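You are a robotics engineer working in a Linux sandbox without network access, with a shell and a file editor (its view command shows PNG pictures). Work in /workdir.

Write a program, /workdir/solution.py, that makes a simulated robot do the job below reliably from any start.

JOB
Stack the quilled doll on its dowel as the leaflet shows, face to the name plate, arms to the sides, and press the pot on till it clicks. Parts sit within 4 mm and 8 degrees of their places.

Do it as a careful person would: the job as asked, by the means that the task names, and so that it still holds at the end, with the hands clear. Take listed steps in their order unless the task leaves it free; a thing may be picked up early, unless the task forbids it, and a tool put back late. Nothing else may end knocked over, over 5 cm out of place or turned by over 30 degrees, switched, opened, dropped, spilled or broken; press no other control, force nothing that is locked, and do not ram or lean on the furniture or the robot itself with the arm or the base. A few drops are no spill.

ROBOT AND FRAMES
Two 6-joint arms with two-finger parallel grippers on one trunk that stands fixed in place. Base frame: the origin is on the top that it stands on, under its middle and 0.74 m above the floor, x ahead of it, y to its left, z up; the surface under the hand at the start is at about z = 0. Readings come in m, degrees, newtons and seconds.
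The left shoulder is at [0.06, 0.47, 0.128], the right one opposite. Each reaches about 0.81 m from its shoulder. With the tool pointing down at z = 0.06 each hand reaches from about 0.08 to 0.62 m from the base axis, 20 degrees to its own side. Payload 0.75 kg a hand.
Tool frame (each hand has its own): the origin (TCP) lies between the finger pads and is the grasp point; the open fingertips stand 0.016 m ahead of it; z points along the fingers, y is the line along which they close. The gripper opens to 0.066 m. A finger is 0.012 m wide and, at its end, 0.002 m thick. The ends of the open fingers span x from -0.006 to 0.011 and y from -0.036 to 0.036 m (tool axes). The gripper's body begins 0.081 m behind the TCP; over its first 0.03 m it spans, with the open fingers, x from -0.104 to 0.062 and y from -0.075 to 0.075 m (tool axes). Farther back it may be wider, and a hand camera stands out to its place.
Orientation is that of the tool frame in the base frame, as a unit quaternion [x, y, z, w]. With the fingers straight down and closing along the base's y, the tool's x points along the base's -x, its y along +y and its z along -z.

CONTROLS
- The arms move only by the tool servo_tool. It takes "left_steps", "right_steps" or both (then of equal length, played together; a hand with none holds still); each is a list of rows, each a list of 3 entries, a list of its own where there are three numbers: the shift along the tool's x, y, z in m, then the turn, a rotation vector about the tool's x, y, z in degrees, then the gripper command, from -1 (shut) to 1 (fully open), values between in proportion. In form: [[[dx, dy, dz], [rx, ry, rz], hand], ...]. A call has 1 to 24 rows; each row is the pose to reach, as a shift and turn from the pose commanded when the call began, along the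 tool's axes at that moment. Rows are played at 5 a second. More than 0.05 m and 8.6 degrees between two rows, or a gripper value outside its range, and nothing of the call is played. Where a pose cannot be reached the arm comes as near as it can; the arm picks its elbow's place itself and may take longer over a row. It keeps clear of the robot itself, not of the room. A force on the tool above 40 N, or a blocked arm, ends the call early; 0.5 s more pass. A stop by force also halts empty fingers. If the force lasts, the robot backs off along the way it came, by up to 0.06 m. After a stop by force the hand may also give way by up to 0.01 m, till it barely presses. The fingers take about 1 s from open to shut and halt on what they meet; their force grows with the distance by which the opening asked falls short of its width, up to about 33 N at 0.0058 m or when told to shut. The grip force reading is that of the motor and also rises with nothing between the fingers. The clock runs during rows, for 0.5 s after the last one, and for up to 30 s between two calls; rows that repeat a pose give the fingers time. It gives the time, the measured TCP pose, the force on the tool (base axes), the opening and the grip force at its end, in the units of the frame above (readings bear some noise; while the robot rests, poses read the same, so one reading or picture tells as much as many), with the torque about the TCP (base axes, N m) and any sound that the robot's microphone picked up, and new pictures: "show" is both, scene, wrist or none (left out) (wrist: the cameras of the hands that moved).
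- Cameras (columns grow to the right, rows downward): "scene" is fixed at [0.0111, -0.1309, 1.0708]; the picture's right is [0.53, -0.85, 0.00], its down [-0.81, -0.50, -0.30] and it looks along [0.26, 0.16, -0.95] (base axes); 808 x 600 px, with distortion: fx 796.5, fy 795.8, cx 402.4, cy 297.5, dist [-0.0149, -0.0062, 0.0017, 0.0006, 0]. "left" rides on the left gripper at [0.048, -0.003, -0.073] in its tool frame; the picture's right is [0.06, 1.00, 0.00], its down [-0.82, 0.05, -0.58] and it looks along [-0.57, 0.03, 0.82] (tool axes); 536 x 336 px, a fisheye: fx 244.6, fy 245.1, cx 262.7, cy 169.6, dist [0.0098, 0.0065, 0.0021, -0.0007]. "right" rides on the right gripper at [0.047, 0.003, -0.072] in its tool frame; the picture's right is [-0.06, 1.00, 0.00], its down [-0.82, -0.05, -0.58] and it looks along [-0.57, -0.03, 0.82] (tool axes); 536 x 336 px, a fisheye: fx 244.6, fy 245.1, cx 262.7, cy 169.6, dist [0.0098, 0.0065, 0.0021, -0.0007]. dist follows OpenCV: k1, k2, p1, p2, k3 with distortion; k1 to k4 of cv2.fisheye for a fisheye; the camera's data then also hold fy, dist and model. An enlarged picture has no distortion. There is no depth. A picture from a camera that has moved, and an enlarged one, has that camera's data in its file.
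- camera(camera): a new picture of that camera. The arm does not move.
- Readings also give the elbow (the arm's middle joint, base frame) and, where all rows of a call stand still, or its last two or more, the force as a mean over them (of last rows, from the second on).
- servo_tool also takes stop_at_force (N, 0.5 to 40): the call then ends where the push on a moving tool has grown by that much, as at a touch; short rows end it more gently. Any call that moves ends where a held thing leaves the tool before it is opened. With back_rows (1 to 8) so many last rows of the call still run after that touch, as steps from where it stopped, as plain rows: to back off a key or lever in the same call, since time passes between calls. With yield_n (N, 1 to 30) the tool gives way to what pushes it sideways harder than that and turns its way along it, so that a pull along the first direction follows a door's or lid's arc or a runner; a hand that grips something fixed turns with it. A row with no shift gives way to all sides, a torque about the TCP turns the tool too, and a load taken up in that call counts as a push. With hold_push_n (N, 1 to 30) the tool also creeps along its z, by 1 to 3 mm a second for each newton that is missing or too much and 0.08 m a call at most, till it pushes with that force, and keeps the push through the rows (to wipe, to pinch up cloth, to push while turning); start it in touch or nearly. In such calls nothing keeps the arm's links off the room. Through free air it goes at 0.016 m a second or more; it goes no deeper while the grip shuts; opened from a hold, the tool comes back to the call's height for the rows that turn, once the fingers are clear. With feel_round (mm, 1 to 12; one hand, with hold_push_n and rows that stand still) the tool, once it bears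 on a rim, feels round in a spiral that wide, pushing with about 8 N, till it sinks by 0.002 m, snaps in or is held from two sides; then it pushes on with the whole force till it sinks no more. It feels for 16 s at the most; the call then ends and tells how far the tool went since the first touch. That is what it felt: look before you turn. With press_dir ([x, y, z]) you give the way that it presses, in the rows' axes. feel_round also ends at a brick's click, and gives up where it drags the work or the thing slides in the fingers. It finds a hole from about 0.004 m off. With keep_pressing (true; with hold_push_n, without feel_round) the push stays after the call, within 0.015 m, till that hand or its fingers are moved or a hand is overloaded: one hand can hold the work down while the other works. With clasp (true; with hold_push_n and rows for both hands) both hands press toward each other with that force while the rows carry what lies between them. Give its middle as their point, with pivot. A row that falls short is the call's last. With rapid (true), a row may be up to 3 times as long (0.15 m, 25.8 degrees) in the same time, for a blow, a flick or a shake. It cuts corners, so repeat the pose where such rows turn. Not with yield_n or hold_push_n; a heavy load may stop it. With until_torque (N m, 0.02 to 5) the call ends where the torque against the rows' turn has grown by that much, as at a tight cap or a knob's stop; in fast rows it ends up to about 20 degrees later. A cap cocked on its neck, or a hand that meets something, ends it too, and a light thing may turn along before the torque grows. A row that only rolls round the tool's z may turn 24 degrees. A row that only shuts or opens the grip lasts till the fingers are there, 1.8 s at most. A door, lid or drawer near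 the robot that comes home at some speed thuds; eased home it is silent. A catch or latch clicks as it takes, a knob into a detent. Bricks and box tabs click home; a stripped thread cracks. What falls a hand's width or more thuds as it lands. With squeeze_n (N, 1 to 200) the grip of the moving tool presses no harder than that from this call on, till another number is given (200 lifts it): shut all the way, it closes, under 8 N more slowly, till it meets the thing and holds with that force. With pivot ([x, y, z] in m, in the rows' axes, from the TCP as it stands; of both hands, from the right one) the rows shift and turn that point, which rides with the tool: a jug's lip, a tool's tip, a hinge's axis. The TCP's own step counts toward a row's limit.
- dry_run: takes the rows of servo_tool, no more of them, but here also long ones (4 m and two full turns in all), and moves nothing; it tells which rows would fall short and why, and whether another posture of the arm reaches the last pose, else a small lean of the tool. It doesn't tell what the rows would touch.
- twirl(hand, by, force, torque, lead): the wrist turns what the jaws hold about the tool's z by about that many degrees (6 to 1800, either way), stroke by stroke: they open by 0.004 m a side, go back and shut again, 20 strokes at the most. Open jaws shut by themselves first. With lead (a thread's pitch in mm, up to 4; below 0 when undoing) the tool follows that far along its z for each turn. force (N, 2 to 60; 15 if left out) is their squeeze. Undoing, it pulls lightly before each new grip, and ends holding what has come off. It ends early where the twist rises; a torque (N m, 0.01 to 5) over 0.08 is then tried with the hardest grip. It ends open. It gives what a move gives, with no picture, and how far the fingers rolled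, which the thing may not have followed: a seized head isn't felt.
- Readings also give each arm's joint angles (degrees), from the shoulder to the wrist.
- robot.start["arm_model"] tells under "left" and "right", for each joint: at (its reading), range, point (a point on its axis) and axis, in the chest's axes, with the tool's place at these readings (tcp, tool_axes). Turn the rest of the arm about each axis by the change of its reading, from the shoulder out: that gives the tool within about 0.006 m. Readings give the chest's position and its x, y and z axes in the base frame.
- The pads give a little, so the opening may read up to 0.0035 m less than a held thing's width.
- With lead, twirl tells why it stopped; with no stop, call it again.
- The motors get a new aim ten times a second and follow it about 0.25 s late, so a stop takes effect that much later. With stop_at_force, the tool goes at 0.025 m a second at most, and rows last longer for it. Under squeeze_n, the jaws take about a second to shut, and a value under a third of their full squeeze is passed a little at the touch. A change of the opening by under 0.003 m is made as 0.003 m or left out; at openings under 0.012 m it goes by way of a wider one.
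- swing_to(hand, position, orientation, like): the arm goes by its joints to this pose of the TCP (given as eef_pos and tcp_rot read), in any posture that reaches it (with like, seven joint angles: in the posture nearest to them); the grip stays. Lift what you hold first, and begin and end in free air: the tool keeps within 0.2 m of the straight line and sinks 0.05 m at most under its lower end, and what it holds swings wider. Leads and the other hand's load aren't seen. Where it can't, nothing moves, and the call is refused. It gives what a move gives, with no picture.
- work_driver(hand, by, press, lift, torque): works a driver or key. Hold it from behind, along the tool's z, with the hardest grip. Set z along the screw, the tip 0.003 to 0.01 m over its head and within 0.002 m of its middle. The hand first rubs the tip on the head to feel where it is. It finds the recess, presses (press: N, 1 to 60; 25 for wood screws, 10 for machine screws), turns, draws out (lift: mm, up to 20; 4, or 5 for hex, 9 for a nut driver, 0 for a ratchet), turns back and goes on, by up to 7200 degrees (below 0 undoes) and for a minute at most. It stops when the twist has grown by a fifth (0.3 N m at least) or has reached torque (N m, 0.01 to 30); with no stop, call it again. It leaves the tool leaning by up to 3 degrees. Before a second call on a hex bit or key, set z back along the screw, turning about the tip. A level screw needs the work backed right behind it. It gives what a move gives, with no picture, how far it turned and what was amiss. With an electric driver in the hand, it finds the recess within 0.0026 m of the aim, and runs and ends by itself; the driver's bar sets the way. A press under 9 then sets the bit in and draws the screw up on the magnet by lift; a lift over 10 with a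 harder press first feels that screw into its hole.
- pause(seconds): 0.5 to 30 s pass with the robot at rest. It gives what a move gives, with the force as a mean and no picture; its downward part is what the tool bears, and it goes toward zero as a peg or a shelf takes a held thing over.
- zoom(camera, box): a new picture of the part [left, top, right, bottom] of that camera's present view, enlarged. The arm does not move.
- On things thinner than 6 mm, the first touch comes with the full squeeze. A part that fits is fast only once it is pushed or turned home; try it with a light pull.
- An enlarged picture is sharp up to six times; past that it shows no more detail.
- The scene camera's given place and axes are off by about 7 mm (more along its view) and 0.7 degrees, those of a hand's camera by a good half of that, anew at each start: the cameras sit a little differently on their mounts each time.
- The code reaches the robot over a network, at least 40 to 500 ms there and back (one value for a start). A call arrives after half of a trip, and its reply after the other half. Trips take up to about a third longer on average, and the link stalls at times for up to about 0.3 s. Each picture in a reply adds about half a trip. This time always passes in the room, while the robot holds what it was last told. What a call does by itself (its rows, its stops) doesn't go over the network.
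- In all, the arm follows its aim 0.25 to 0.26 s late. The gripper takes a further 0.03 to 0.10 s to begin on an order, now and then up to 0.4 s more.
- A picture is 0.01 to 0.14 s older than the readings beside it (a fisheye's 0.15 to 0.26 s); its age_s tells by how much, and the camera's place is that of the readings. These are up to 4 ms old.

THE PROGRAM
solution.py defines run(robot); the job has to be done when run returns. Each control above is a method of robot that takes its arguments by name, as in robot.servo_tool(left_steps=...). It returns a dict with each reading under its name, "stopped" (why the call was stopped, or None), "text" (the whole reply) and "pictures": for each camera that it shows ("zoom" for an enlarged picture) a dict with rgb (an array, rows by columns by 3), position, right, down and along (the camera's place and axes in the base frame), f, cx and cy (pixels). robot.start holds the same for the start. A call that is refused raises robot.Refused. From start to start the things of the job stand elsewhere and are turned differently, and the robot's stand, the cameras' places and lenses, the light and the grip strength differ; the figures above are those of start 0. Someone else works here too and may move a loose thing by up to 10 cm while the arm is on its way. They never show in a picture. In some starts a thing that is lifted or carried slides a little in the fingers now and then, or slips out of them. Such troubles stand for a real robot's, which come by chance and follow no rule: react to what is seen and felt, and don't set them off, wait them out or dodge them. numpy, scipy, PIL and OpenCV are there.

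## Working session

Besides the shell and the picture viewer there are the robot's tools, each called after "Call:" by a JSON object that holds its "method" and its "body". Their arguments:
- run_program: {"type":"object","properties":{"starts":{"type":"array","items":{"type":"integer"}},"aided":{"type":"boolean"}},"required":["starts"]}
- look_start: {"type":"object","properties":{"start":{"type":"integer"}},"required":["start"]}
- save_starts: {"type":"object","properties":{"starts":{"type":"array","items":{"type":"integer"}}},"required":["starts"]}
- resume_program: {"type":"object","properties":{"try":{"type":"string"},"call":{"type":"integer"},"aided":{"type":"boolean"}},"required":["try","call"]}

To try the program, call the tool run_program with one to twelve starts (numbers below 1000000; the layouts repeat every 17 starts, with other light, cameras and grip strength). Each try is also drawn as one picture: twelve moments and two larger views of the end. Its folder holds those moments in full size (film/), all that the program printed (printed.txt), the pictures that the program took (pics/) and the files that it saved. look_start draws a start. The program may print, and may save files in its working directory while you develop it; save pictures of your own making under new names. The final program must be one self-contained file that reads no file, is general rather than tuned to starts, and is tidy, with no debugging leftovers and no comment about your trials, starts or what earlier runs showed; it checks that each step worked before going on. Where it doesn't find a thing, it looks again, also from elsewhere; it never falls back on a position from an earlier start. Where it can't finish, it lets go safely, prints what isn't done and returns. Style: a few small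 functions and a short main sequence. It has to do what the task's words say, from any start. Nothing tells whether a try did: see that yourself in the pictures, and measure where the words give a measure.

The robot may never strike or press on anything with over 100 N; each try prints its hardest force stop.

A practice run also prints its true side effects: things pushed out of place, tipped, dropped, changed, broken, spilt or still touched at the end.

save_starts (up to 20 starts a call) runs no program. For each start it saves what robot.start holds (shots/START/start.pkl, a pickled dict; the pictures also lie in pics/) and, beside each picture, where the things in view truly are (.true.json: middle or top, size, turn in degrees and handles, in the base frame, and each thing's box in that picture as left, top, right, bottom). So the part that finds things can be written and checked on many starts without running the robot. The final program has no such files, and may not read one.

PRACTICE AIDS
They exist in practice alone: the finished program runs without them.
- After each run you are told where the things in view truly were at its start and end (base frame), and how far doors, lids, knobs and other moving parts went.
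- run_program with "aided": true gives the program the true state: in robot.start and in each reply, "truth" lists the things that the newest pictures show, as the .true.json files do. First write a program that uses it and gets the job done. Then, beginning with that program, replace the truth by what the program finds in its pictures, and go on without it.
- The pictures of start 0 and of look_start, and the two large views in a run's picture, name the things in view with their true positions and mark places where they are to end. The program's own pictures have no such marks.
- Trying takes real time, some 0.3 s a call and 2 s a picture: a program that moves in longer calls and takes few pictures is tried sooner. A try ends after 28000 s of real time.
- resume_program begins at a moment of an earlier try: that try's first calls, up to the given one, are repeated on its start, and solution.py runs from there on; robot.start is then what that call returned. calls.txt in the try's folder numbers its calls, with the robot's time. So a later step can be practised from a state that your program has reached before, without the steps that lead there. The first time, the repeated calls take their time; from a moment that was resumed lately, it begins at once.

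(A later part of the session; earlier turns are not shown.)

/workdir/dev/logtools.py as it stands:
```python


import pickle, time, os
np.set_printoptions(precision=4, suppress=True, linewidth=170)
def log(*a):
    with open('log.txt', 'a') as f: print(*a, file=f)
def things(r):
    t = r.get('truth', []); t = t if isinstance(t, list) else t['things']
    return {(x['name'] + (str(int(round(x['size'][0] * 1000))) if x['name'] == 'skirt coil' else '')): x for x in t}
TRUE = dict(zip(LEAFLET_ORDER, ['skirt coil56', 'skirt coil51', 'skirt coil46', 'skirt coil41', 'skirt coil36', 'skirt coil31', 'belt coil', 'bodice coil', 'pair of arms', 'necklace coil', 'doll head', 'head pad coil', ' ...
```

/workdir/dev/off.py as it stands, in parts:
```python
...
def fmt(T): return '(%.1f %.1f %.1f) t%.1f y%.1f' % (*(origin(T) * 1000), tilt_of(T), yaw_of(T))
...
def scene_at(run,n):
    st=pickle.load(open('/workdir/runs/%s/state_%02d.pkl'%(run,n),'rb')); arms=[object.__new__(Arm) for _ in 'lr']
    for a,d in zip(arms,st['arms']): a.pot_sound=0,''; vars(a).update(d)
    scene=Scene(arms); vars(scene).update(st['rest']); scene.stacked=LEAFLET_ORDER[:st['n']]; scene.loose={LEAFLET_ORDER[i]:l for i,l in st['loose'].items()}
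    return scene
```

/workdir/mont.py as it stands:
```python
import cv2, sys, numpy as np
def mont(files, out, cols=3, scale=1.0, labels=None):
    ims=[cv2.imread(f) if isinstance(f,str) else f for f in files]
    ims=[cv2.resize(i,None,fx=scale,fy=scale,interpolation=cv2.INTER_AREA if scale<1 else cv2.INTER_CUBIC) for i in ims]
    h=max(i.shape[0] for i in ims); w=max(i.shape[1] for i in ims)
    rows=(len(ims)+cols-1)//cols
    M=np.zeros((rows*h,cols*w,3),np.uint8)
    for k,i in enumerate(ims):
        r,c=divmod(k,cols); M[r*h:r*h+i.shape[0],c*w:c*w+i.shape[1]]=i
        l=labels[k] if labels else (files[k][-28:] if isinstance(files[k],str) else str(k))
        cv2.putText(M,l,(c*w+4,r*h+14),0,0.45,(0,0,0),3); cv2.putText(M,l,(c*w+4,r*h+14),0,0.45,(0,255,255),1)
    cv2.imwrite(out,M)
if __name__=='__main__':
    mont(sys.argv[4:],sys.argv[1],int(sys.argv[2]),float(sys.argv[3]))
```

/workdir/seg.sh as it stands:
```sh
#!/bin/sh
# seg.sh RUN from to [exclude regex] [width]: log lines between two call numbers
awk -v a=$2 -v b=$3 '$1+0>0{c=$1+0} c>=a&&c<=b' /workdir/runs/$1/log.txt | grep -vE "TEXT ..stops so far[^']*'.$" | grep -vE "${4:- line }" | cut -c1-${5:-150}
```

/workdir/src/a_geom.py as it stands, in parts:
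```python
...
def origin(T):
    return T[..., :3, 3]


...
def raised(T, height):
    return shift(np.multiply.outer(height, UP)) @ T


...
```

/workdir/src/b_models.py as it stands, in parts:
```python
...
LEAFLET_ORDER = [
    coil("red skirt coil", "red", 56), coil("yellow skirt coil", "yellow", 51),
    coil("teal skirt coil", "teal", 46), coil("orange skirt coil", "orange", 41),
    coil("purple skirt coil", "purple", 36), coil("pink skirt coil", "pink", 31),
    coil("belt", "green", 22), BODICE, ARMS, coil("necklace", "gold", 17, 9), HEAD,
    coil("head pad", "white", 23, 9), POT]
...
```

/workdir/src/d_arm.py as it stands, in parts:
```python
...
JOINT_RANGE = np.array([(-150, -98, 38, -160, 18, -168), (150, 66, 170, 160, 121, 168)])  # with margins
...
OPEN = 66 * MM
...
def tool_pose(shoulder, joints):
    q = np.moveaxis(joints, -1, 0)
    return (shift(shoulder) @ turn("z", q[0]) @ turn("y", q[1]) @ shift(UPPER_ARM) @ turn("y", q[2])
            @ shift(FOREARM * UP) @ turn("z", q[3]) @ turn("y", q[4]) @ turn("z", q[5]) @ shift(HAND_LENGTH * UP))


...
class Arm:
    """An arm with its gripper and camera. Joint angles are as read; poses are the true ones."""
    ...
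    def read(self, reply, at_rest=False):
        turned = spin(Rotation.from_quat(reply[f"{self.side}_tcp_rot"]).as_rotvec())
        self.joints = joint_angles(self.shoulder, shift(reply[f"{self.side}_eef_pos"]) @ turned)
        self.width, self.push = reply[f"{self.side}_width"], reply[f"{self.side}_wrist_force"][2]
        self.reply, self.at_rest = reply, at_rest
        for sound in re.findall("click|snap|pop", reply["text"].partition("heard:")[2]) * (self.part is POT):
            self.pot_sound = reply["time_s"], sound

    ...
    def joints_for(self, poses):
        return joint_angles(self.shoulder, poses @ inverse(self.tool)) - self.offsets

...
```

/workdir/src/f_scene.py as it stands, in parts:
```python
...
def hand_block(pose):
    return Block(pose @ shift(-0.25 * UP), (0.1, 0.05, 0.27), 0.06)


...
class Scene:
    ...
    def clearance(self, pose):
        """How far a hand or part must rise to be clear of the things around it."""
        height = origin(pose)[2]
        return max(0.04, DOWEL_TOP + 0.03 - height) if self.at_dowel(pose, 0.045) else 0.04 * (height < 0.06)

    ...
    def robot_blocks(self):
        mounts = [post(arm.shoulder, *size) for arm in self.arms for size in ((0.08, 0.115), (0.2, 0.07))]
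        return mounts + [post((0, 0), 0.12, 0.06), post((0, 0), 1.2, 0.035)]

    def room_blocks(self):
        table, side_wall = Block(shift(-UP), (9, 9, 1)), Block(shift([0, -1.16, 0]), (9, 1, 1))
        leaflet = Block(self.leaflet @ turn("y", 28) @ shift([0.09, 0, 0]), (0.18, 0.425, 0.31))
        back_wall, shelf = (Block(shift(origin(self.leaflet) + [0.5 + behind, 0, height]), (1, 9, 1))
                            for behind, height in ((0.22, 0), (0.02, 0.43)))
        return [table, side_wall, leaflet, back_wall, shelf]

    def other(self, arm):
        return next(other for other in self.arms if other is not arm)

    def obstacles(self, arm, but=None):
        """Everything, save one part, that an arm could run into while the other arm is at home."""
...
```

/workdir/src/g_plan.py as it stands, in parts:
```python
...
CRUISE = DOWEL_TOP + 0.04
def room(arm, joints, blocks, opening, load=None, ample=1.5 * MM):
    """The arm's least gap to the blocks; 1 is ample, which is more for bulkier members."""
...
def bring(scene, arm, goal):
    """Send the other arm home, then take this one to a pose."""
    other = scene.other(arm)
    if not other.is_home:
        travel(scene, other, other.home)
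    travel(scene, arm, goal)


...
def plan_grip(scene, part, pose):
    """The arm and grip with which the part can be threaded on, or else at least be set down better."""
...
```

```bash
cd /workdir && cat src/f_scene.py src/g_plan.py
```

```text
# ---------------------------------------------------------------- the table and what is on it

PIXEL = 1.5 * MM
PLAN = np.stack(np.meshgrid(np.arange(-0.08, 0.75, PIXEL), np.arange(-0.6, 0.56, PIXEL), 12 * MM), -1)[:, :, 0]
WORK_AREA = (abs(PLAN[..., 1]) < 0.53) & (PLAN[..., 0] > np.where(abs(PLAN[..., 1]) < 0.33, -0.04, 0.06))
NEAR_TABLE = grid(np.arange(0, 0.32, 0.005), np.arange(-0.5, 0.5, 0.005), [0])[None]


def plan_view(views):
    """The table from straight above: the median of what the views show of each spot."""
    greens = [view.colours_at(PLAN[::8, ::8])[..., 1] + 0.001 for view in views]
    usual = np.nanmedian(greens + [np.full_like(greens[0], TABLE_RGB[1])], axis=0)
    gains, strips = [np.nanmedian(usual / green) for green in greens], []
    for strip in np.array_split(PLAN, 8):
        layers = np.sort([view.colours_at(strip) * gain for view, gain in zip(views, gains)], axis=0)
        strips.append(np.take_along_axis(layers, np.isfinite(layers).sum(0)[None] // 2, 0)[0])
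    return np.vstack([np.where(np.isnan(strip), np.float32(TABLE_RGB), strip) for strip in strips])


def find_shapes(score, shapes, least):
    """Poses, best first, where a map of the table is high inside one of the blocks and low around it."""
    count = int((np.linalg.norm(shapes[0].half[:2]) + shapes[0].rounding) / PIXEL)
    steps, responses, poses = np.arange(-count - 10, count + 11) * PIXEL, [], []
    for shape in shapes:
        gap = shape.distance(grid(steps, steps, [0])).reshape(len(steps), -1).T
        inside, around = gap <= 0, (gap > 2 * PIXEL) & (gap < 9 * PIXEL)
        responses.append(cv2.filter2D(np.float32(score), -1, inside / inside.sum() - around / around.sum()))
    response = np.max(responses, axis=0)
    while response.max() > least and len(poses) < 3:
        u, v = cv2.minMaxLoc(response)[3]
        poses.append(shift(PLAN[v, u] * [1, 1, 0]) @ shapes[np.argmax([r[v, u] for r in responses])].pose)
        cv2.circle(response, (u, v), int(1.3 * count) + 3, 0, -1)
    return poses


class Block:
    """A box that stands on its pose's origin, widened all round by `rounding`."""

    def __init__(self, pose, size, rounding=0.0):
        self.pose, self.half, self.rounding = pose, np.array(size) / 2, rounding

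    def distance(self, points):
        x, y, z = np.moveaxis(abs(transform(inverse(self.pose), points) - self.half * UP) - self.half, -1, 0)
        beside = np.hypot(np.maximum(x, 0), np.maximum(y, 0)) - self.rounding
        return np.hypot(np.maximum(beside, 0), np.maximum(z, 0))


def post(place, height, radius):
    return Block(shift([*place[:2], 0]), (0, 0, height), radius)


def rectangles(length, width, yaws):
    return [Block(turn("z", yaw), (length, width, 0)) for yaw in yaws]


def hand_block(pose):
    return Block(pose @ shift(-0.25 * UP), (0.1, 0.05, 0.27), 0.06)


def blocks_of(part, pose):
    return [Block(pose @ lathe.frame @ shift(lathe.outer[0, 1] * UP), (0, 0, np.ptp(lathe.outer[:, 1])),
                  lathe.outer[:, 0].max() + 2 * MM) for lathe in part.lathes]


class Scene:
    """Where the stand, the leaflet, the boards and the parts are."""

    def __init__(self, arms):
        self.arms, self.stacked, self.loose, self.failed_grips = arms, [], {}, []
        self.leaflet, self.boards, self.stand = None, [], turn("z", 180)
        self.sides = cycle((turn("z", [180, 120, 240, 60, 300]) @ turn("y", 30))[:, :3, 2])  # to look from

    def map(self, views):
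        plan = plan_view(views)
        paper = np.clip(5 * (plan.min(2) - 0.55), 0, 1) * (plan[..., 0] > 0.94 * plan[..., 1])
        ahead = cv2.dilate(paper, np.ones((1, 12)), anchor=(11, 0))
        feet = find_shapes(paper - np.roll(ahead, 10, 1), rectangles(0.015, 0.42, range(-24, 25, 2)), 0.15)
        if not feet or not self.map_stand(plan):
            raise Setback("the stand or the leaflet cannot be found")
        self.leaflet = feet[0] @ shift([-0.008, 0, 0])
        self.boards = find_shapes(colour_map(plan, "cork"), rectangles(0.21, 0.19, range(0, 180, 3)), 0.4)
        plan = self.plan_without_leaflet(views)
        self.loose = {part: self.spots(plan, part) for part in LEAFLET_ORDER[len(self.stacked):]}

    def map_stand(self, plan, within=np.inf):
        squares = find_shapes(colour_map(plan, "wood"), rectangles(0.096, 0.096, range(0, 90, 3)), 0.3)
        stands = [square for square in squares if self.at_dowel(square, within)]
        if stands:
            self.stand = stands[0] @ turn("z", 90 * round(yaw_of(inverse(stands[0]) @ self.stand) / 90))
        return bool(stands)

    def plan_without_leaflet(self, views):
        sheet = grid([0], np.linspace(-0.215, 0.215, 20), np.linspace(0, 0.31, 20))
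        for view in views:
            view.hide(np.vstack(transform(self.leaflet @ turn("y", [29, 34]), sheet)))
        return plan_view(views)

    def spots(self, plan, part):
        """Likely places of a part in a plan view, away from the robot, the stand and the leaflet."""
        x, y, _ = np.moveaxis(transform(inverse(self.leaflet), PLAN), -1, 0)
        free = ((x < 0) | (abs(y) > 0.215) & (x < 0.2)) & WORK_AREA
        for block in self.robot_blocks() + [Block(self.stand, (0.09, 0.09, 1))]:
            free &= block.distance(PLAN) > 12 * MM
        score = colour_map(plan, "dark" if part is HEAD else part.colour, 2 * part.radius / PIXEL) * free
        return [self.rested(part, pose) for pose in find_shapes(score, [post((0, 0), 0, part.radius)], 0.2)]

    def rested(self, part, pose):
        """A measured pose, put right in height if the part lies on the table or on a board."""
        points = transform(pose, part.points)
        feet = (points if tilt_of(pose) > 4 else origin(pose)[None]) * [1, 1, 0]
        on_board = np.any([block.distance(feet) == 0 for block in self.board_blocks(-4 * MM)], axis=0)
        gap = (points[:, 2] - BOARD_TOP * on_board).min()
        return raised(pose, -gap) if gap < 3 * MM else pose

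    def note(self, part, pose):
        """Record where a part has been seen; gives its pose, set level if it is nearly so."""
        if tilt_of(pose) < 4:
            pose = moved_to(turn("z", yaw_of(pose)), origin(pose))
        self.loose[part] = [self.rested(part, pose)]
        return pose

    def seat(self, part):
        return raised(self.stand, seat_height(part))

    @property
    def pot_is_fast(self):
        return max(arm.pot_sound for arm in self.arms)[1] in ("click", "snap")

    def at_dowel(self, pose, within):
        return np.linalg.norm((origin(pose) - origin(self.stand))[:2]) < within

    def is_threaded(self, part, pose, within=3 * MM):
        """Whether the dowel is in the part's hole."""
        depth = run_of(part) - (origin(pose) - origin(self.seat(part)))[2]
        return (part is POT and self.pot_is_fast
                or self.at_dowel(pose, within) and depth > 6 * MM and abs(wrap(tilt_of(pose), 180)) < 10)

    def clearance(self, pose):
        """How far a hand or part must rise to be clear of the things around it."""
        height = origin(pose)[2]
        return max(0.04, DOWEL_TOP + 0.03 - height) if self.at_dowel(pose, 0.045) else 0.04 * (height < 0.06)

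    def board_blocks(self, margin):
        return [Block(board, (0.21 + 2 * margin, 0.19 + 2 * margin, BOARD_TOP)) for board in self.boards]

    def robot_blocks(self):
        mounts = [post(arm.shoulder, *size) for arm in self.arms for size in ((0.08, 0.115), (0.2, 0.07))]
        return mounts + [post((0, 0), 0.12, 0.06), post((0, 0), 1.2, 0.035)]

    def room_blocks(self):
        table, side_wall = Block(shift(-UP), (9, 9, 1)), Block(shift([0, -1.16, 0]), (9, 1, 1))
        leaflet = Block(self.leaflet @ turn("y", 28) @ shift([0.09, 0, 0]), (0.18, 0.425, 0.31))
        back_wall, shelf = (Block(shift(origin(self.leaflet) + [0.5 + behind, 0, height]), (1, 9, 1))
                            for behind, height in ((0.22, 0), (0.02, 0.43)))
        return [table, side_wall, leaflet, back_wall, shelf]

    def other(self, arm):
        return next(other for other in self.arms if other is not arm)

    def obstacles(self, arm, but=None):
        """Everything, save one part, that an arm could run into while the other arm is at home."""
        blocks = self.robot_blocks() + self.room_blocks() + self.board_blocks(MM) + [hand_block(self.other(arm).home)]
        blocks += [Block(self.stand, (0.102, 0.102, BASE_TOP)), post(origin(self.stand), DOWEL_TOP, 3 * MM)]
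        for part in self.stacked:
            blocks += blocks_of(part, self.seat(part))
        for part, poses in self.loose.items():
            if poses and part not in (but, arm.part):
                blocks += blocks_of(part, poses[0]) + blocks_of(part, raised(poses[0], 3 * MM))[:1]
        return blocks


# ---------------------------------------------------------------- planning

FINGER_BALLS = np.array([(-2.4, 1, 14.8, 1.5), (5, 1, 14.8, 1.5), (-3, 2, 8, 3.5), (8, 2, 8, 3.5), (-4, 4, -3, 6),
                         (10, 4, -3, 6), (-5, 7, -18, 10), (13, 7, -18, 10), (-7, 13, -38, 16), (15, 13, -38, 16),
                         (0, 18, -62, 27)]) * MM  # x, y, z and radius
HAND_BALLS = np.array([(0, y, -101, 26) for y in (-60, -30, 0, 30, 60)]
                      + [(53, 0, -80, 17), (35, 0, -105, 22), (-93, 10, -116, 26), (-93, -10, -116, 26),
                         (-65, 0, -124, 28), (0, 0, -135, 38), (0, 0, -175, 46), (0, 0, -210, 50)]) * MM
SIGHT_LINE = unit(np.array([-0.46, 0, 0.89]))  # from the camera past the fingertips, in the hand's axes
CRUISE = DOWEL_TOP + 0.04


def room(arm, joints, blocks, opening, load=None, ample=1.5 * MM):
    """The arm's least gap to the blocks; 1 is ample, which is more for bulkier members."""
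    finger = FINGER_BALLS + [0, opening / 2, 0, 0]
    balls = np.vstack([finger, finger * [1, -1, 1, 1], HAND_BALLS])
    if load:
        balls = np.vstack([balls, np.insert(transform(arm.hold, load.points[::len(load.points) // 24]), 3, 4 * MM, 1)])
    poses = arm.pose_at(joints)
    elbow = elbow_places(arm.shoulder, joints)
    forearm = np.linspace(elbow[..., 1, :], origin(poses @ shift(-HAND_LENGTH * UP)), 6, axis=-2)
    centres = np.concatenate([transform(poses, balls[:, :3]), elbow, forearm], -2)
    radii = np.r_[balls[:, 3], [0.05] * 2, [0.04] * 6]
    gaps = np.min([block.distance(centres.reshape(-1, 3)) for block in blocks], axis=0).reshape(centres.shape[:-1])
    return ((gaps - radii) / (ample + radii / 4)).min(-1)


def awkwardness(arm, joints, blocks, opening, load=None):
    """Small where there is room and the joints are far from their limits, infinite where it cannot be."""
    leeway = np.minimum(joints - JOINT_RANGE[0], JOINT_RANGE[1] - joints).min(-1)
    cost, within = np.full(leeway.shape, np.inf), leeway > 0
    if within.any():
        gap = room(arm, joints[within], blocks, opening, load)
        cost[within] = np.where(gap > 0, 2 * np.exp(-1.5 * abs(gap)), np.inf)
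    return cost + np.exp(-np.maximum(leeway, 0) / 8)


def travel(scene, arm, goal):
    """Take the hand up, across and down to a pose, raising or drawing back the arm for more room."""
    detours = np.array([(0, -back, back - up, 0, 0, 0) for back in (-14, 0, 12, 30) for up in (0, 8, 20)])
    blocks, start, end = scene.obstacles(arm) + [hand_block(scene.other(arm).pose)], arm.joints, arm.joints_for(goal)

    def leg(a, b):
        gap = room(arm, np.linspace(a, b, int(abs(b - a).max() / 6) + 6), blocks, arm.width, arm.part, 0.02)
        return np.linalg.norm((b - a)[..., :3], axis=-1) / 100 + 8 * np.exp(-3 * gap.min(0))

    out, back = (np.clip(arm.joints_for(raised(T, max(CRUISE - origin(T)[2], 0))) + detours, *JOINT_RANGE)
                 for T in (arm.pose, goal))
    cost = leg(start, out)[:, None] + leg(out[:, None], back) + leg(back, end)
    i, k = np.unravel_index(cost.argmin(), cost.shape)
    arm.swing(out[i], back[k], end)


def bring(scene, arm, goal):
    """Send the other arm home, then take this one to a pose."""
    other = scene.other(arm)
    if not other.is_home:
        travel(scene, other, other.home)
    travel(scene, arm, goal)


def go_and_face(scene, point, side, part=None):
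    """Bring a free hand's camera to face a point, as nearly as may be from the given side."""
    heading, tilt, distance = grid(range(0, 360, 20), range(-30, 61, 15), [0.17, 0.22, 0.28, 0.34]).T
    berth, options = [post(origin(scene.stand), DOWEL_TOP, 0.08), post((0, 0), 0.04, 9)], []
    for arm in (arm for arm in scene.arms if not arm.part):
        poses = shift(point) @ hand_turn(heading, tilt) @ shift(-origin(arm.mount) - distance[:, None] * SIGHT_LINE)
        outward = -rotate(poses, SIGHT_LINE)
        sight = point + np.linspace(0.02, 0.17, 20)[:, None, None] * outward
        hidden = np.any([block.distance(sight) < 5 * MM for block in scene.obstacles(arm, part)], axis=(0, 1))
        joints = arm.joints_for(poses)
        cost = (awkwardness(arm, joints, scene.obstacles(arm) + berth, OPEN + 0.02) + 3 * hidden - 4 * outward @ side
                + 3 * distance + abs(joints - arm.joints).max(1) / 500 - joints[:, 2] / 200)
        options.append((cost.min(), arm, poses[cost.argmin()]))
    cost, arm, pose = min(options, key=lambda option: option[0])
    if cost == np.inf:
        raise Setback("no camera can get near enough")
    bring(scene, arm, pose)
    return arm


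def grips_on(part, frame):
    """Hand poses on the part, by tilt and heading in a frame, and how far the part juts out under the fingers."""
    tilt, heading = np.meshgrid(np.arange(-154, 155, 7), np.arange(0, 360, 10), indexing="ij")
    depth = max(17.5 * MM - part.below, 9 * MM)
    pinch = np.stack([(1.3 - 3 * np.clip(tilt / 30, -1, 1)) * MM, 0 * tilt, depth + 0 * tilt], -1)
    grips = frame @ hand_turn(heading, tilt) @ shift(-pinch)
    x, y, z = np.moveaxis(transform(inverse(grips), part.points), -1, 0) / MM
    under_finger = (z < 19) & (x > -12 + 0.31 * z) & (x < 16 - 0.41 * z)
    return grips, (abs(y) * under_finger).max(-1) * MM - part.radius


def wide_enough(part):
    return min(2 * part.radius + 12 * MM, OPEN)


def pick_cost(scene, arm, part, hands):
    """How awkward it is to take up or set down a part with these hand poses."""
    joints = arm.joints_for(np.array([raised(hands, height) for height in (0, 0.02, 0.04)]))
    return awkwardness(arm, joints, scene.obstacles(arm, part), wide_enough(part)).max(0)


def run_of(part):
    """How far the part travels from the tip of the dowel to its seat."""
    return DOWEL_TOP + part.below - seat_height(part)


def threading_cost(scene, arm, part, hands):
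    """How awkward it is to bring a part down to these hand poses, and how far it is left to slide."""
    rises = (run_of(part) + 20 * MM) * np.linspace(1, 0, 14) ** 1.3
    joints = arm.joints_for(np.array([raised(hands, rise) for rise in rises]))
    cost = np.maximum.accumulate(awkwardness(arm, joints, scene.obstacles(arm, part), 2 * part.radius + 8 * MM))
    longest_slide = 0 if part is POT else max(rises[0] - 0.08, 6 * MM)
    cost = np.moveaxis(cost, 0, -1) + np.where(rises <= longest_slide, 25 * rises, np.inf)
    return cost.min(-1), rises[cost.argmin(-1)]


def grip_options(scene, part, pose, frame, allowance):
    """For each arm that can take the part up: the cost of its best grip, the arm and that grip."""
    grips, juts = grips_on(part, frame)
    unhandy = np.where(juts < allowance, (tilt_of(hand_turn(0, 20) @ inverse(grips)) / 60) ** 2, np.inf)
    for hand in scene.failed_grips:
        unhandy += 3 * (apart(hand, pose) < 0.03) * np.exp(-(angle_of(inverse(hand) @ pose @ grips) / 45) ** 2)
    for arm in scene.arms:
        cost = pick_cost(scene, arm, part, pose @ grips) + unhandy
        rows = np.isfinite(cost).any(1)
        if rows.any():
            threading = np.minimum(threading_cost(scene, arm, part, scene.seat(part) @ grips[rows])[0], 10)
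            cost[rows] += np.min([np.roll(threading, k // 10, 1) for k in range(0, 360, part.period or 10)], axis=0)
            yield cost.min(), arm, grips.reshape(-1, 4, 4)[cost.argmin()]


def plan_grip(scene, part, pose):
    """The arm and grip with which the part can be threaded on, or else at least be set down better."""
    by_its_sides, anyhow = (np.eye(4), 0.5 * MM), (moved_to(inverse(pose), 0), 1.5 * MM)
    options = list(grip_options(scene, part, pose, *by_its_sides)) or list(grip_options(scene, part, pose, *anyhow))
    if not options:
        raise Setback(f"no hand can get at the {part.name}")
    return min(options, key=lambda option: option[0])[1:]


def lookout(scene, arm, over):
    """A hand pose near the one over the dowel from which the dowel shows past the part held."""
    across, along, rise = grid(np.linspace(-0.04, 0.04, 5), np.linspace(-0.1, 0.1, 21), [0, 0.015, 0.03]).T
    poses = shift(across[:, None] * over[:3, 1] + along[:, None] * np.cross(UP, over[:3, 1])) @ raised(over, rise)
    view = arm.without_load(arm.photograph())
    free = cv2.distanceTransform(np.uint8(np.pad(view.clear[90:-90, 20:-20], [(90, 90), (20, 20)])), cv2.DIST_L2, 3)
    dowel = grid([0], [0], np.linspace(DOWEL_TOP - 0.02, DOWEL_TOP, 24))
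    marks = transform(scene.stand, np.vstack([dowel, grid([-0.048, 0, 0.048], [-0.048, 0, 0.048], [BASE_TOP])]))
    shows = sample(np.minimum(free / 25, 1), view.project(transform(arm.pose @ inverse(poses), marks)), 0).mean(1)
    cost = awkwardness(arm, arm.joints_for(poses), scene.obstacles(arm), arm.width, arm.part)
    return poses[np.argmin(np.minimum(cost, 99) / 4 - 4 * shows + 5 * apart(poses, over))]


def resting_place(scene, arm):
    """A hand pose that stands its part, as upright as may be, where it can be taken up from many sides."""
    part, blocks = arm.part, scene.obstacles(arm)
    places = grid(np.arange(0.1, 0.45, 0.03), np.arange(-0.42, 0.43, 0.03), [BOARD_TOP])
    gap = np.sort([block.distance(places) for block in blocks], axis=0)[1]
    places = places[gap > part.extent + 0.03] * [1, 1, 0]
    turns = hand_turn(*grid(range(0, 360, 30), range(-60, 61, 4)).T)
    lowest = transform(turns @ arm.hold, part.points)[..., 2].min(1)
    hands = shift(places[:, None]) @ raised(turns, MM - lowest)
    cost = np.array([pick_cost(scene, arm, part, hand) for hand in hands])
    cost += (10 * np.minimum(cost, 2).mean(1, keepdims=True)
             + abs(wrap(tilt_of(turns @ arm.hold), 180 if part.two_sided else 360)) / 10)
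    if not np.isfinite(cost).any():
        raise Setback(f"there is no room to set the {part.name} down")
    return hands.reshape(-1, 4, 4)[cost.argmin()]
```

```bash
cd /workdir && cat src/d_arm.py; cat dev/t41.py
```

```text
# ---------------------------------------------------------------- the arms

UPPER_ARM, FOREARM, HAND_LENGTH = np.array([0.06, 0, 0.3]), 0.3, 0.2
JOINT_RANGE = np.array([(-150, -98, 38, -160, 18, -168), (150, 66, 170, 160, 121, 168)])  # with margins
SAG = np.array([0, 0.55, 0.7, 0, 0, 0])  # degrees that the joints hang below their command
PLAY = np.array([0.26, 0.44, 0.46, 0.1, 0.1, 0.1])  # and that friction holds them back
OPEN = 66 * MM
BEARING = 14  # newtons; a downward push beyond this is more than friction
WIDE = 1.4  # the least enlargement used


def tool_pose(shoulder, joints):
    q = np.moveaxis(joints, -1, 0)
    return (shift(shoulder) @ turn("z", q[0]) @ turn("y", q[1]) @ shift(UPPER_ARM) @ turn("y", q[2])
            @ shift(FOREARM * UP) @ turn("z", q[3]) @ turn("y", q[4]) @ turn("z", q[5]) @ shift(HAND_LENGTH * UP))


def joint_angles(shoulder, T):
    """Joint angles for tool pose(s); a pose beyond reach gives a stretched arm."""
    x, y, z = np.moveaxis(origin(T) - HAND_LENGTH * T[..., :3, 2] - shoulder, -1, 0)
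    upper, span = np.linalg.norm(UPPER_ARM), np.sqrt(x * x + y * y + z * z)
    rise, fall = (np.degrees(np.arccos(np.clip((a * a + span * span - b * b) / (2 * a * span), -1, 1)))
                  for a, b in ((upper, FOREARM), (FOREARM, upper)))
    swing, lean = np.degrees([np.arctan2(y, x), np.arctan2(np.hypot(x, y), z)])
    crank = np.degrees(np.arctan2(UPPER_ARM[0], UPPER_ARM[2]))
    W = turn("y", -lean - fall) @ turn("z", -swing) @ T
    twist, roll = np.degrees([np.arctan2(W[..., 1, 2], W[..., 0, 2]), np.arctan2(W[..., 2, 1], -W[..., 2, 0])])
    return np.stack([swing, lean - rise - crank, rise + fall + crank, twist, tilt_of(W), roll], -1)


def elbow_places(shoulder, joints):
    """The bend at the top of the upper arm, and the elbow joint."""
    upper_arm = shift(shoulder) @ turn("z", joints[..., 0]) @ turn("y", joints[..., 1])
    return transform(upper_arm, np.array([UPPER_ARM * UP, UPPER_ARM]))


def hand_turn(heading, tilt):
    """Fingers down, the camera's side toward the heading and raised by the tilt."""
    return turn("z", heading) @ turn("y", np.negative(tilt)) @ turn("x", 180)


class Arm:
    """An arm with its gripper and camera. Joint angles are as read; poses are the true ones."""

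    def __init__(self, robot, side):
        self.robot, self.side, self.sign = robot, side, 1 if side == "left" else -1
        self.shoulder = np.array([0.06, 0.47 * self.sign, 0.128])
        self.home = shift([0.27, 0.42 * self.sign, 0.25]) @ hand_turn(180, 0)
        self.offsets, self.tool = np.zeros(6), np.eye(4)  # errors of the joints and of the fingers' place
        self.slack = np.zeros(6)  # how far friction holds each joint back at present
        self.opening, self.part, self.hold = OPEN, None, None  # `hold` is the held part's pose in the hand
        self.pot_sound = 0, ""  # when the pot was last heard in this hand, and what it was
        self.read(robot.start)
        self.lens = robot.start["pictures"][side]
        self.mount = self.stated_mount = inverse(self.pose) @ camera_pose(self.lens)
        self.gain = TABLE_RGB / table_colour(self.lens["rgb"][:120, 150:390])

    def read(self, reply, at_rest=False):
        turned = spin(Rotation.from_quat(reply[f"{self.side}_tcp_rot"]).as_rotvec())
        self.joints = joint_angles(self.shoulder, shift(reply[f"{self.side}_eef_pos"]) @ turned)
        self.width, self.push = reply[f"{self.side}_width"], reply[f"{self.side}_wrist_force"][2]
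        self.reply, self.at_rest = reply, at_rest
        for sound in re.findall("click|snap|pop", reply["text"].partition("heard:")[2]) * (self.part is POT):
            self.pot_sound = reply["time_s"], sound

    def call(self, control, **arguments):
        try:
            return getattr(self.robot, control)(**arguments)
        except self.robot.Refused as refusal:
            raise Setback(f"the robot refused: {refusal}") from refusal

    def pose_at(self, joints):
        return tool_pose(self.shoulder, joints + self.offsets) @ self.tool

    def joints_for(self, poses):
        return joint_angles(self.shoulder, poses @ inverse(self.tool)) - self.offsets

    @property
    def pose(self):
        return self.pose_at(self.joints)

    @property
    def load(self):
        """The pose of the part held."""
        return self.pose @ self.hold

    @property
    def is_home(self):
        return apart(self.pose, self.home) < 0.03

    @property
    def is_empty(self):
        """Whether the fingers have shut on nothing thicker than the dowel."""
        return self.width < 7 * MM

    def check_grip(self):
        if self.is_empty:
            raise Setback(f"the {self.part.name} is not in the fingers")

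    def servo(self, steps, **options):
        grip = float(2 * self.opening / OPEN - 1)
        rows = [[origin(T).tolist(), np.degrees(rotvec_of(T)).tolist(), grip] for T in steps]
        self.read(self.call("servo_tool", **{f"{self.side}_steps": rows}, **options))

    def follow(self, path, **options):
        """Play up to 24 rows of joint angles, shifted so as to make up for the joints' friction."""
        path = np.array([self.joints, *path]) - SAG + self.slack
        poses, nudged = tool_pose(self.shoulder, path), tool_pose(self.shoulder, path[:, None] + 0.001 * np.eye(6))
        leads = np.zeros((len(path), 3))
        for row in range(1, len(path)):
            J = np.c_[origin(nudged[row]) - origin(poses[row]), rotvec_of(nudged[row] @ inverse(poses[row]))].T / 0.001
            lost, redo = np.zeros(6), np.linalg.pinv(J)[:, :3] @ J[:3]
            for _ in range(12):
                lost = np.clip(self.slack + path[row] - path[row - 1] + redo @ lost, -PLAY, PLAY) - self.slack
            self.slack = self.slack + lost
            leads[row:] += J[:3] @ lost
        self.servo((inverse(poses[0]) @ shift(leads) @ poses)[1:], **options)
        if self.reply["stopped"]:
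            self.slack = np.minimum(SAG, PLAY)
            raise Setback(f"the {self.side} arm {self.reply['stopped']}")

    def swing(self, *stations):
        """Go by the joints through the given sets of joint angles."""
        rows = [self.joints]
        for joints in stations:
            poses = self.pose_at(np.linspace(rows[-1], joints, 21))
            steps = inverse(poses[:-1]) @ poses[1:]
            count = 20 * max(np.linalg.norm(origin(steps), axis=1).max() / 0.028, angle_of(steps).max() / 7.5)
            rows.extend(np.linspace(rows[-1], joints, int(count) + 2)[1:])
        for first in range(0, len(rows) - 1, 23):
            self.follow(rows[first:first + 24])

    def line(self, pose, stride=0.025, **options):
        """Go straight to a pose; a turn too small for the wrist to follow is left out."""
        start = self.pose
        way, twist = origin(pose) - origin(start), rotvec_of(pose @ inverse(start))
        twist *= np.linalg.norm(twist) > 0.015
        count = min(int(max(np.linalg.norm(way) / stride, np.linalg.norm(twist) / 0.1)) + 1, 24)
        share = np.linspace(0, 1, count + 1)[1:, None]
        self.follow(self.joints_for(moved_to(spin(share * twist) @ start, origin(start) + share * way)), **options)

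    def glide(self, pose, stretch=0.02):
        """Go straight to a pose, correcting the way after each stretch; false if the hand bears on something."""
        start = self.pose
        for place in np.linspace(origin(start), origin(pose), int(apart(start, pose) / stretch) + 2)[1:]:
            self.line(moved_to(pose, place), stretch / 3)
            if self.push > BEARING and place[2] < origin(start)[2]:
                return False
        return True

    def settle(self, pose, tolerance=(MM, MM, MM)):
        """Go straight to a pose and correct what the soft joints leave over."""
        for _ in range(8):
            self.line(pose, 0.01)
            if np.linalg.norm((origin(pose) - origin(self.pose)) / tolerance) < 1 or self.push > BEARING:
                break
        if apart(pose, self.pose) > 5 * MM:
            raise Setback(f"the {self.side} hand is held back")

    def creep(self, step, until):
        """Aim straight up or down in small steps till a condition holds."""
        start = self.pose
        for _ in range(25):
            if until():
                break
            self.line(raised(start, (origin(self.pose) - origin(start))[2] + step))

    def set_opening(self, opening, **options):
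        self.opening = min(opening, OPEN)
        self.servo([np.eye(4)] * 2, **options)

    def photograph(self, zoom=WIDE, middle=(268, 168)):
        if not self.at_rest:
            self.read(self.call("pause", seconds=0.5), at_rest=True)
        half = np.array([268, 168]) / zoom
        middle = np.clip(middle, half, [536, 336] - half)
        box = np.r_[middle - half, middle + half].astype(int).tolist()
        return self.view_of(self.call("zoom", camera=self.side, box=box)["pictures"]["zoom"])

    def faces(self, pose):
        """Whether a thing with this pose is well within the camera's view."""
        return unit(origin(inverse(self.pose @ self.mount) @ pose))[2] > 0.85

    def look_at(self, point, span):
        """An enlarged view of about `span` metres around a point."""
        x, y, z = transform(inverse(self.pose @ self.mount), point)[0]
        off_axis = np.arctan2(np.hypot(x, y), z) * unit(np.array([x, y]))
        zoom = 536 / self.lens["f"] * np.linalg.norm([x, y, z]) / span
        return self.photograph(np.clip(zoom, WIDE, 6), [self.lens["cx"], self.lens["cy"]] + self.lens["f"] * off_axis)

    def true_camera(self, stated):
        return self.pose_at(joint_angles(self.shoulder, stated @ inverse(self.stated_mount))) @ self.mount

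    def view_of(self, picture):
        view = View(picture, self.true_camera(camera_pose(picture)), self.gain)
        for side in (-1, 1):
            view.hide(transform(view.pose @ inverse(self.mount), (FINGER + [0, self.width / 2, 0]) * [1, side, 1]))
        return view

    def without_load(self, view):
        for lathe in self.part.lathes if self.part else []:
            view.hide(transform(self.load, lathe.surface(1.5 * MM)[0]))
        return view


exec(open('/workdir/dev/off.py').read())
sc=scene_at('026_start114',6); L,R=sc.arms
for a in sc.arms: a.joints=a.joints_for(a.home); a.width=OPEN
part=LEAFLET_ORDER[6]; pl=sc.loose[part][0]; arm,g=plan_grip(sc,part,pl)
def follow(self,path,**k):
    for i,q in enumerate(path): print(i,np.round(q,0),fmt(tool_pose(self.shoulder,q)),[round(float(room(self,q,[b],OPEN,None,.02)),1) for b in sc.room_blocks()+sc.robot_blocks()[-1:]])
Arm.follow=follow
travel(sc,arm,raised(pl@g,sc.clearance(pl)))
```

```bash
cd /workdir && ./seg.sh 032_start152 528 552 'zzzz' 230 | head -70; cat dev/off.py
```

```text
528      line z143.2 err [ 1.3  0.7 -3.7] F [0.6, 1.4, -5.1] 0.0346
529      line z174.2 err [-0.  -1.1  0.8] F [0.7, 2.5, -5.9] 0.0346
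530      line z209.0 err [ 0.7 -0.8  0.1] F [0.8, 0.4, -5.1] 0.0346
532   is_seated (295.7 -77.2 109.6) t4.1 y-180.0 share 0.67 fit [1.56] [293 -76 104] t0 y-39
  SEATED bodice ([-0.4, 0.0, -0.8], 4.1) t=1080
535   is_seated (296.7 -76.6 109.1) t0.7 y-179.9 share 0.71 fit [1.6] [293 -76 104] t0 y-39
  SEATED bodice ([0.6, 0.6, -1.3], 0.7) t=1089
535 STATE 8
535 PLAN pair of arms pick 1.56 right tilt -7 heading -130 [ 20.  40.  71.  11.  87. -11.]
536 ## MOVED doll leaflet [0.598, 0.04, 0.133] [0.601, 0.04, 0.133] 0
539   approach (470.3 -278.4 12.6) t30.1 y-12.8 share 0.58 fit [1.47] [ 474 -277   22] t29 y167
541      line z35.9 err [-0.3  0.7  2. ] F [12.4, 4.0, -1.3] 0.0394
542      line z24.4 err [0.2 0.9 3.7] F [1.4, 1.2, 3.1] 0.0394
543      line z24.4 err [0.1 0.3 0.4] F [-12.2, -4.0, 0.6] 0.0394
545      line z65.1 err [-0.1 -0.2 -6.5] F [1.9, 0.1, -5.1] 0.0254
547   measure_hold (470.2 -278.2 46.5) t145.3 y-12.3 share 0.63 fit [1.48] [ 474 -277   56] t31 y168
      hold [ 1.4  0.3 14.3] axis [11.4  6.1] w 0.0254 16.5
547 !! thread_on the pair of arms needs another grip 
548      line z99.6 err [ 0.5  0.  -0.1] F [2.1, 0.1, -4.9] 0.0252
550   measure_hold (470.9 -278.2 87.4) t146.3 y-12.7 share 0.62 fit [1.46] [ 475 -277   97] t31 y167
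      hold [ 1.6  0.1 14.1] axis [12.   3.9] w 0.0252 15.7
import sys,glob; sys.path[:0]=['/workdir']
exec(compile(''.join(open(f).read() for f in sorted(glob.glob('/workdir/src/*.py'))+['/workdir/dev/logtools.py']),'all','exec'))
from mont import mont
class Fake: pass
def load_survey(run):
    d=f'/workdir/runs/{run}/'
    if not os.path.exists(d+'survey.pkl'):
        L=pickle.load(open(d+'log.pkl','rb')); out={'start':L[0][1]}; TH={}
        for t,r in L:
            if isinstance(r,dict): TH.update(things(r))
        out['start']['truth']=list(TH.values())
        for s in('left','right'): out[s]=[r['pictures']['zoom'] for t,r in L if t=='survey'+s]
        pickle.dump(out,open(d+'survey.pkl','wb'))
    out=pickle.load(open(d+'survey.pkl','rb')); r=Fake(); r.start=out['start']
    return {Arm(r,s):out[s] for s in('left','right')},things(r.start)
def bgr(rgb): return np.clip(np.nan_to_num(rgb)[:,:,::-1]*255,0,255).astype(np.uint8).copy()
def calibrated(run,verbose=False):
    shots,TH=load_survey(run); out=pickle.load(open(f'/workdir/runs/{run}/survey.pkl','rb')); f=f'/workdir/runs/{run}/cal.pkl'
    for a in shots: a.gain=TABLE_RGB/table_colour(np.array([a.view_of(p).colours_at(NEAR_TABLE) for p in shots[a]]))*a.gain
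    if verbose or not os.path.exists(f):
        calibrate({a:[a.view_of(p) for p in shots[a]+out.get(a.side+'cork',[])] for a in shots},{a:[a.view_of(p) for p in out.get(a.side+'tips',shots[a])] for a in shots})
        pickle.dump([(a.offsets,a.mount) for a in shots],open(f,'wb'))
    for a,c in zip(shots,pickle.load(open(f,'rb'))): a.offsets,a.mount=c
    return list(shots),[a.view_of(p) for a in shots for p in shots[a]],TH

def records(path):
    with open(path,'rb') as f:
        while True:
            try: yield pickle.load(f)
            except EOFError: return
def fits(pattern,kind='part',want=lambda call,a:True):
    for d in sorted(glob.glob('/workdir/runs/'+pattern)):
        if not os.path.exists(d+'/fits.pkl'): continue
        for call,k,p,pose,gain,clear,a in records(d+'/fits.pkl'):
            if k!=kind or not want(call,a): continue
            p['rgb']=cv2.imdecode(p['rgb'],1)[:,:,::-1]; v=View(p,pose,gain); v.clear=np.float32(cv2.imdecode(clear,0))
            yield d.split('/')[-1].replace('start','')+':%d'%call,v,a
def fmt(T): return '(%.1f %.1f %.1f) t%.1f y%.1f' % (*(origin(T) * 1000), tilt_of(T), yaw_of(T))
def drawn(view,shape,T,size=536,crop=True,label='',gamma=1):
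    uv=view.project(transform(T,shape.outline(origin(inverse(T)@view.pose))[0]))
    c=(uv.max(0)+uv.min(0))/2 if crop else np.array([268,268]); h=np.ptp(uv,axis=0).max()*.62 if crop else 268; k=size/2/h
    im=cv2.warpAffine(bgr((view.rgb*(0.6+0.4*view.clear[...,None]))**gamma),np.array([[k,0,size/2-k*c[0]],[0,k,size/2-k*c[1]]]),(size,size),flags=cv2.INTER_CUBIC)
    for u in (uv-c)*k+size/2: cv2.circle(im,tuple(np.int32(np.clip(u,-999,9999)*16)),14,(0,255,0),-1,cv2.LINE_AA,4)
    cv2.putText(im,label,(2,size-6),0,.45,(0,0,0),3); cv2.putText(im,label,(2,size-6),0,.45,(0,255,255),1)
    return im
def scene_at(run,n):
    st=pickle.load(open('/workdir/runs/%s/state_%02d.pkl'%(run,n),'rb')); arms=[object.__new__(Arm) for _ in 'lr']
    for a,d in zip(arms,st['arms']): a.pot_sound=0,''; vars(a).update(d)
    scene=Scene(arms); vars(scene).update(st['rest']); scene.stacked=LEAFLET_ORDER[:st['n']]; scene.loose={LEAFLET_ORDER[i]:l for i,l in st['loose'].items()}
    return scene
```

```bash
cd /workdir && cat > dev/t50.py <<'E'
exec(open('/workdir/dev/off.py').read())
sc=scene_at('032_start152',8); L,R=sc.arms
print('leaflet',fmt(sc.leaflet)); 
for a in sc.arms: print(a.side,fmt(a.pose),np.round(a.joints),a.is_home)
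part=LEAFLET_ORDER[8]; pl=sc.loose[part][0]; arm,g=plan_grip(sc,part,pl)
def follow(self,path,**k):
    print(self.side)
    for i,q in enumerate(path): print(i,np.round(q,0),fmt(tool_pose(self.shoulder,q)),[round(float(room(self,q,[b],OPEN,None,.02)),1) for b in sc.room_blocks()+sc.robot_blocks()[-1:]])
    self.joints=path[-1]
Arm.follow=follow
bring(sc,arm,raised(pl@g,sc.clearance(pl)))
E
python dev/t50.py | cut -c1-150 | head -70; sed -n 533,540p runs/032_start152/calls.txt | cut -c1-200
```

```text
leaflet (500.0 39.0 0.0) t0.0 y-0.0
left (265.1 422.3 253.3) t177.9 y0.7 [-12. -29. 112.  -1.  95. -14.] True
right (211.7 -79.1 215.3) t164.8 y-0.1 [ 75.   7.  85. -13.  83.  84.] False
right
0 [ 75.   7.  85. -13.  83.  84.] (211.8 -82.8 214.2) t165.7 y-7.2 [9.2, 5.4, 12.9, 15.8, 8.9, 2.9]
1 [ 75.   2.  90. -13.  83.  84.] (205.1 -107.6 222.0) t165.7 y-7.2 [9.5, 4.6, 13.2, 16.0, 9.0, 3.1]
2 [ 75.  -3.  95. -13.  83.  84.] (198.3 -132.9 227.5) t165.7 y-7.2 [9.7, 3.8, 13.5, 16.2, 9.2, 3.5]
3 [ 75.  -8. 100. -13.  83.  84.] (191.4 -158.6 230.8) t165.7 y-7.2 [9.9, 3.0, 13.8, 16.4, 9.4, 3.9]
4 [ 75. -13. 105. -13.  83.  84.] (184.4 -184.3 231.7) t165.7 y-7.2 [9.9, 2.3, 14.1, 16.6, 9.7, 4.4]
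5 [ 75. -18. 110. -13.  83.  83.] (177.5 -210.0 230.2) t165.7 y-7.2 [9.8, 1.5, 14.3, 16.8, 9.9, 5.0]
6 [ 75. -23. 115. -13.  83.  83.] (170.6 -235.4 226.5) t165.7 y-7.2 [9.7, 0.8, 14.6, 17.0, 10.2, 5.6]
7 [ 72. -19. 110. -12.  85.  79.] (183.1 -226.0 229.3) t167.7 y-6.0 [9.9, 1.4, 14.0, 16.4, 9.6, 5.4]
8 [ 69. -15. 106. -10.  88.  74.] (196.8 -217.1 230.9) t169.5 y-4.7 [9.9, 2.1, 13.3, 15.8, 8.9, 5.3]
9 [ 66. -11. 102.  -9.  90.  69.] (211.8 -208.9 231.2) t170.9 y-3.3 [9.8, 2.7, 12.5, 15.1, 8.2, 5.4]
10 [63. -7. 98. -8. 92. 64.] (228.0 -201.5 230.3) t171.9 y-1.6 [9.7, 3.4, 11.7, 14.3, 7.5, 5.7]
11 [60. -3. 93. -6. 94. 59.] (245.3 -195.3 228.1) t172.3 y0.2 [9.6, 4.0, 10.8, 13.5, 6.7, 6.2]
12 [57.  2. 89. -5. 96. 54.] (263.6 -190.4 224.8) t171.9 y2.2 [9.4, 4.5, 9.9, 12.6, 6.1, 6.7]
13 [54.  6. 85. -3. 98. 49.] (282.7 -186.9 220.2) t170.8 y4.2 [9.3, 5.1, 8.9, 11.7, 5.5, 7.4]
14 [ 51.  10.  81.  -2. 100.  45.] (302.5 -185.1 214.5) t169.3 y6.3 [9.0, 5.5, 7.9, 10.8, 4.7, 8.2]
15 [ 48.  14.  76.  -1. 102.  40.] (322.7 -185.0 207.7) t167.5 y8.5 [8.8, 6.0, 6.8, 9.9, 3.7, 9.1]
16 [ 45.  18.  72.   1. 104.  35.] (343.3 -186.8 199.7) t165.5 y10.6 [8.5, 6.3, 5.7, 8.9, 2.8, 9.7]
17 [ 42.  22.  68.   2. 106.  30.] (363.9 -190.6 190.8) t163.4 y12.6 [8.2, 6.6, 4.7, 8.0, 2.0, 9.8]
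18 [ 38.  26.  64.   4. 108.  25.] (384.3 -196.4 180.8) t161.2 y14.6 [7.9, 6.9, 3.6, 7.0, 1.3, 10.0]
19 [ 35.  31.  59.   5. 111.  20.] (404.2 -204.2 169.9) t159.0 y16.5 [7.5, 7.0, 2.5, 6.1, 0.9, 10.3]
20 [ 32.  35.  55.   7. 113.  15.] (423.5 -214.1 158.2) t156.7 y18.2 [6.9, 7.1, 1.5, 5.2, 0.9, 10.6]
21 [ 29.  39.  51.   8. 115.  11.] (441.9 -226.0 145.6) t154.4 y19.8 [6.2, 7.1, 0.5, 4.4, 1.4, 10.9]
22 [ 26.  43.  47.   9. 117.   6.] (459.0 -239.8 132.3) t152.2 y21.2 [5.5, 7.1, -0.1, 3.6, 1.9, 11.2]
23 [ 23.  47.  42.  11. 119.   1.] (474.8 -255.4 118.4) t149.9 y22.6 [4.7, 7.0, -0.2, 2.8, 2.4, 11.7]
right
0 [ 23.  47.  42.  11. 119.   1.] (474.8 -255.4 118.4) t149.9 y22.6 [4.7, 7.0, -0.2, 2.8, 2.4, 11.7]
1 [ 20.  51.  38.  12. 121.  -4.] (488.9 -272.8 104.0) t147.6 y24.0 [3.9, 6.8, 0.4, 2.2, 3.0, 12.1]
2 [ 20.  44.  53.  11. 107.  -7.] (486.7 -272.1 82.7) t153.4 y25.2 [2.8, 6.5, 0.5, 2.8, 3.3, 11.9]
3 [ 20.  37.  68.  11.  92. -10.] (477.0 -277.1 61.5) t159.2 y26.9 [1.8, 6.3, 0.8, 3.7, 3.7, 11.8]
533 803.9 s servo_tool
534 805.0 s pause
535 805.1 s zoom
536 812.2 s servo_tool
537 813.6 s servo_tool
538 814.7 s pause
539 814.8 s zoom
540 821.1 s servo_tool
```

```bash
cd /workdir && cat > dev/t50.py <<'E'
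exec(open('/workdir/dev/off.py').read())
sc=scene_at('032_start152',8); L,R=sc.arms
part=LEAFLET_ORDER[8]; pl=sc.loose[part][0]; arm,g=plan_grip(sc,part,pl)
goal=raised(pl@g,sc.clearance(pl)); scene=sc
detours = np.array([(0, -back, back - up, 0, 0, 0) for back in (-14, 0, 12, 30) for up in (0, 8, 20)])
blocks, start, end = scene.obstacles(arm) + [hand_block(scene.other(arm).pose)], arm.joints, arm.joints_for(goal)
def leg(a, b):
    gap = room(arm, np.linspace(a, b, int(abs(b - a).max() / 6) + 6), blocks, arm.width, arm.part, 0.02)
    return gap.min(0)
out, back = (np.clip(arm.joints_for(raised(T, max(CRUISE - origin(T)[2], 0))) + detours, *JOINT_RANGE) for T in (arm.pose, goal))
np.set_printoptions(precision=2,suppress=True,linewidth=150)
print(back.round(0)); print(leg(start,out)); print(leg(out[:,None],back)); print(leg(back,end))
E
python dev/t50.py
```

```text
[[ 20.  51.  38.  12. 121.  -4.]
 [ 20.  51.  38.  12. 121.  -4.]
 [ 20.  51.  38.  12. 121.  -4.]
 [ 20.  37.  38.  12. 121.  -4.]
 [ 20.  37.  38.  12. 121.  -4.]
 [ 20.  37.  38.  12. 121.  -4.]
 [ 20.  25.  50.  12. 121.  -4.]
 [ 20.  25.  42.  12. 121.  -4.]
 [ 20.  25.  38.  12. 121.  -4.]
 [ 20.   7.  68.  12. 121.  -4.]
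 [ 20.   7.  60.  12. 121.  -4.]
 [ 20.   7.  48.  12. 121.  -4.]]
[2.74 2.74 2.74 2.9  2.9  2.9  2.9  2.9  2.9  0.8  0.8  0.8 ]
[[-0.95 -0.95 -0.95 -1.12 -1.13 -1.13 -1.07 -0.64 -1.04  1.01  0.72  0.96]
 [-0.91 -0.91 -0.91 -1.2  -1.21 -1.21 -1.07 -0.64 -1.04  1.29  0.72  1.01]
 [-0.84 -0.84 -0.84 -1.4  -1.41 -1.41 -1.07 -0.64 -1.04  1.19  0.74  1.1 ]
 [-0.7  -0.7  -0.7  -1.24 -1.26 -1.26 -1.07 -0.64 -1.04  1.29  0.81  1.23]
 [-0.66 -0.66 -0.66 -1.36 -1.37 -1.37 -1.07 -0.64 -1.04  1.29  0.81  1.25]
 [-0.59 -0.59 -0.59 -1.42 -1.42 -1.42 -1.07 -0.64 -1.04  1.29  0.81  1.26]
 [-0.48 -0.48 -0.48 -1.32 -1.33 -1.33 -1.07 -0.64 -1.04  1.29  0.81  1.26]
 [-0.45 -0.45 -0.45 -1.34 -1.34 -1.34 -1.07 -0.64 -1.04  1.29  0.81  1.26]
 [-0.38 -0.38 -0.38 -1.42 -1.44 -1.44 -1.07 -0.64 -1.04  1.29  0.81  1.26]
 [-0.2  -0.2  -0.2  -1.37 -1.39 -1.39 -1.07 -0.64 -1.04  0.8   0.8   0.8 ]
 [-0.21 -0.21 -0.21 -1.44 -1.45 -1.45 -1.07 -0.64 -1.04  0.8   0.8   0.8 ]
 [-0.23 -0.23 -0.23 -1.54 -1.54 -1.54 -1.07 -0.64 -1.04  0.8   0.8   0.8 ]]
[ 0.34  0.34  0.34 -1.12 -1.13 -1.13 -1.33 -1.53 -1.49 -0.49 -0.73 -0.83]
```

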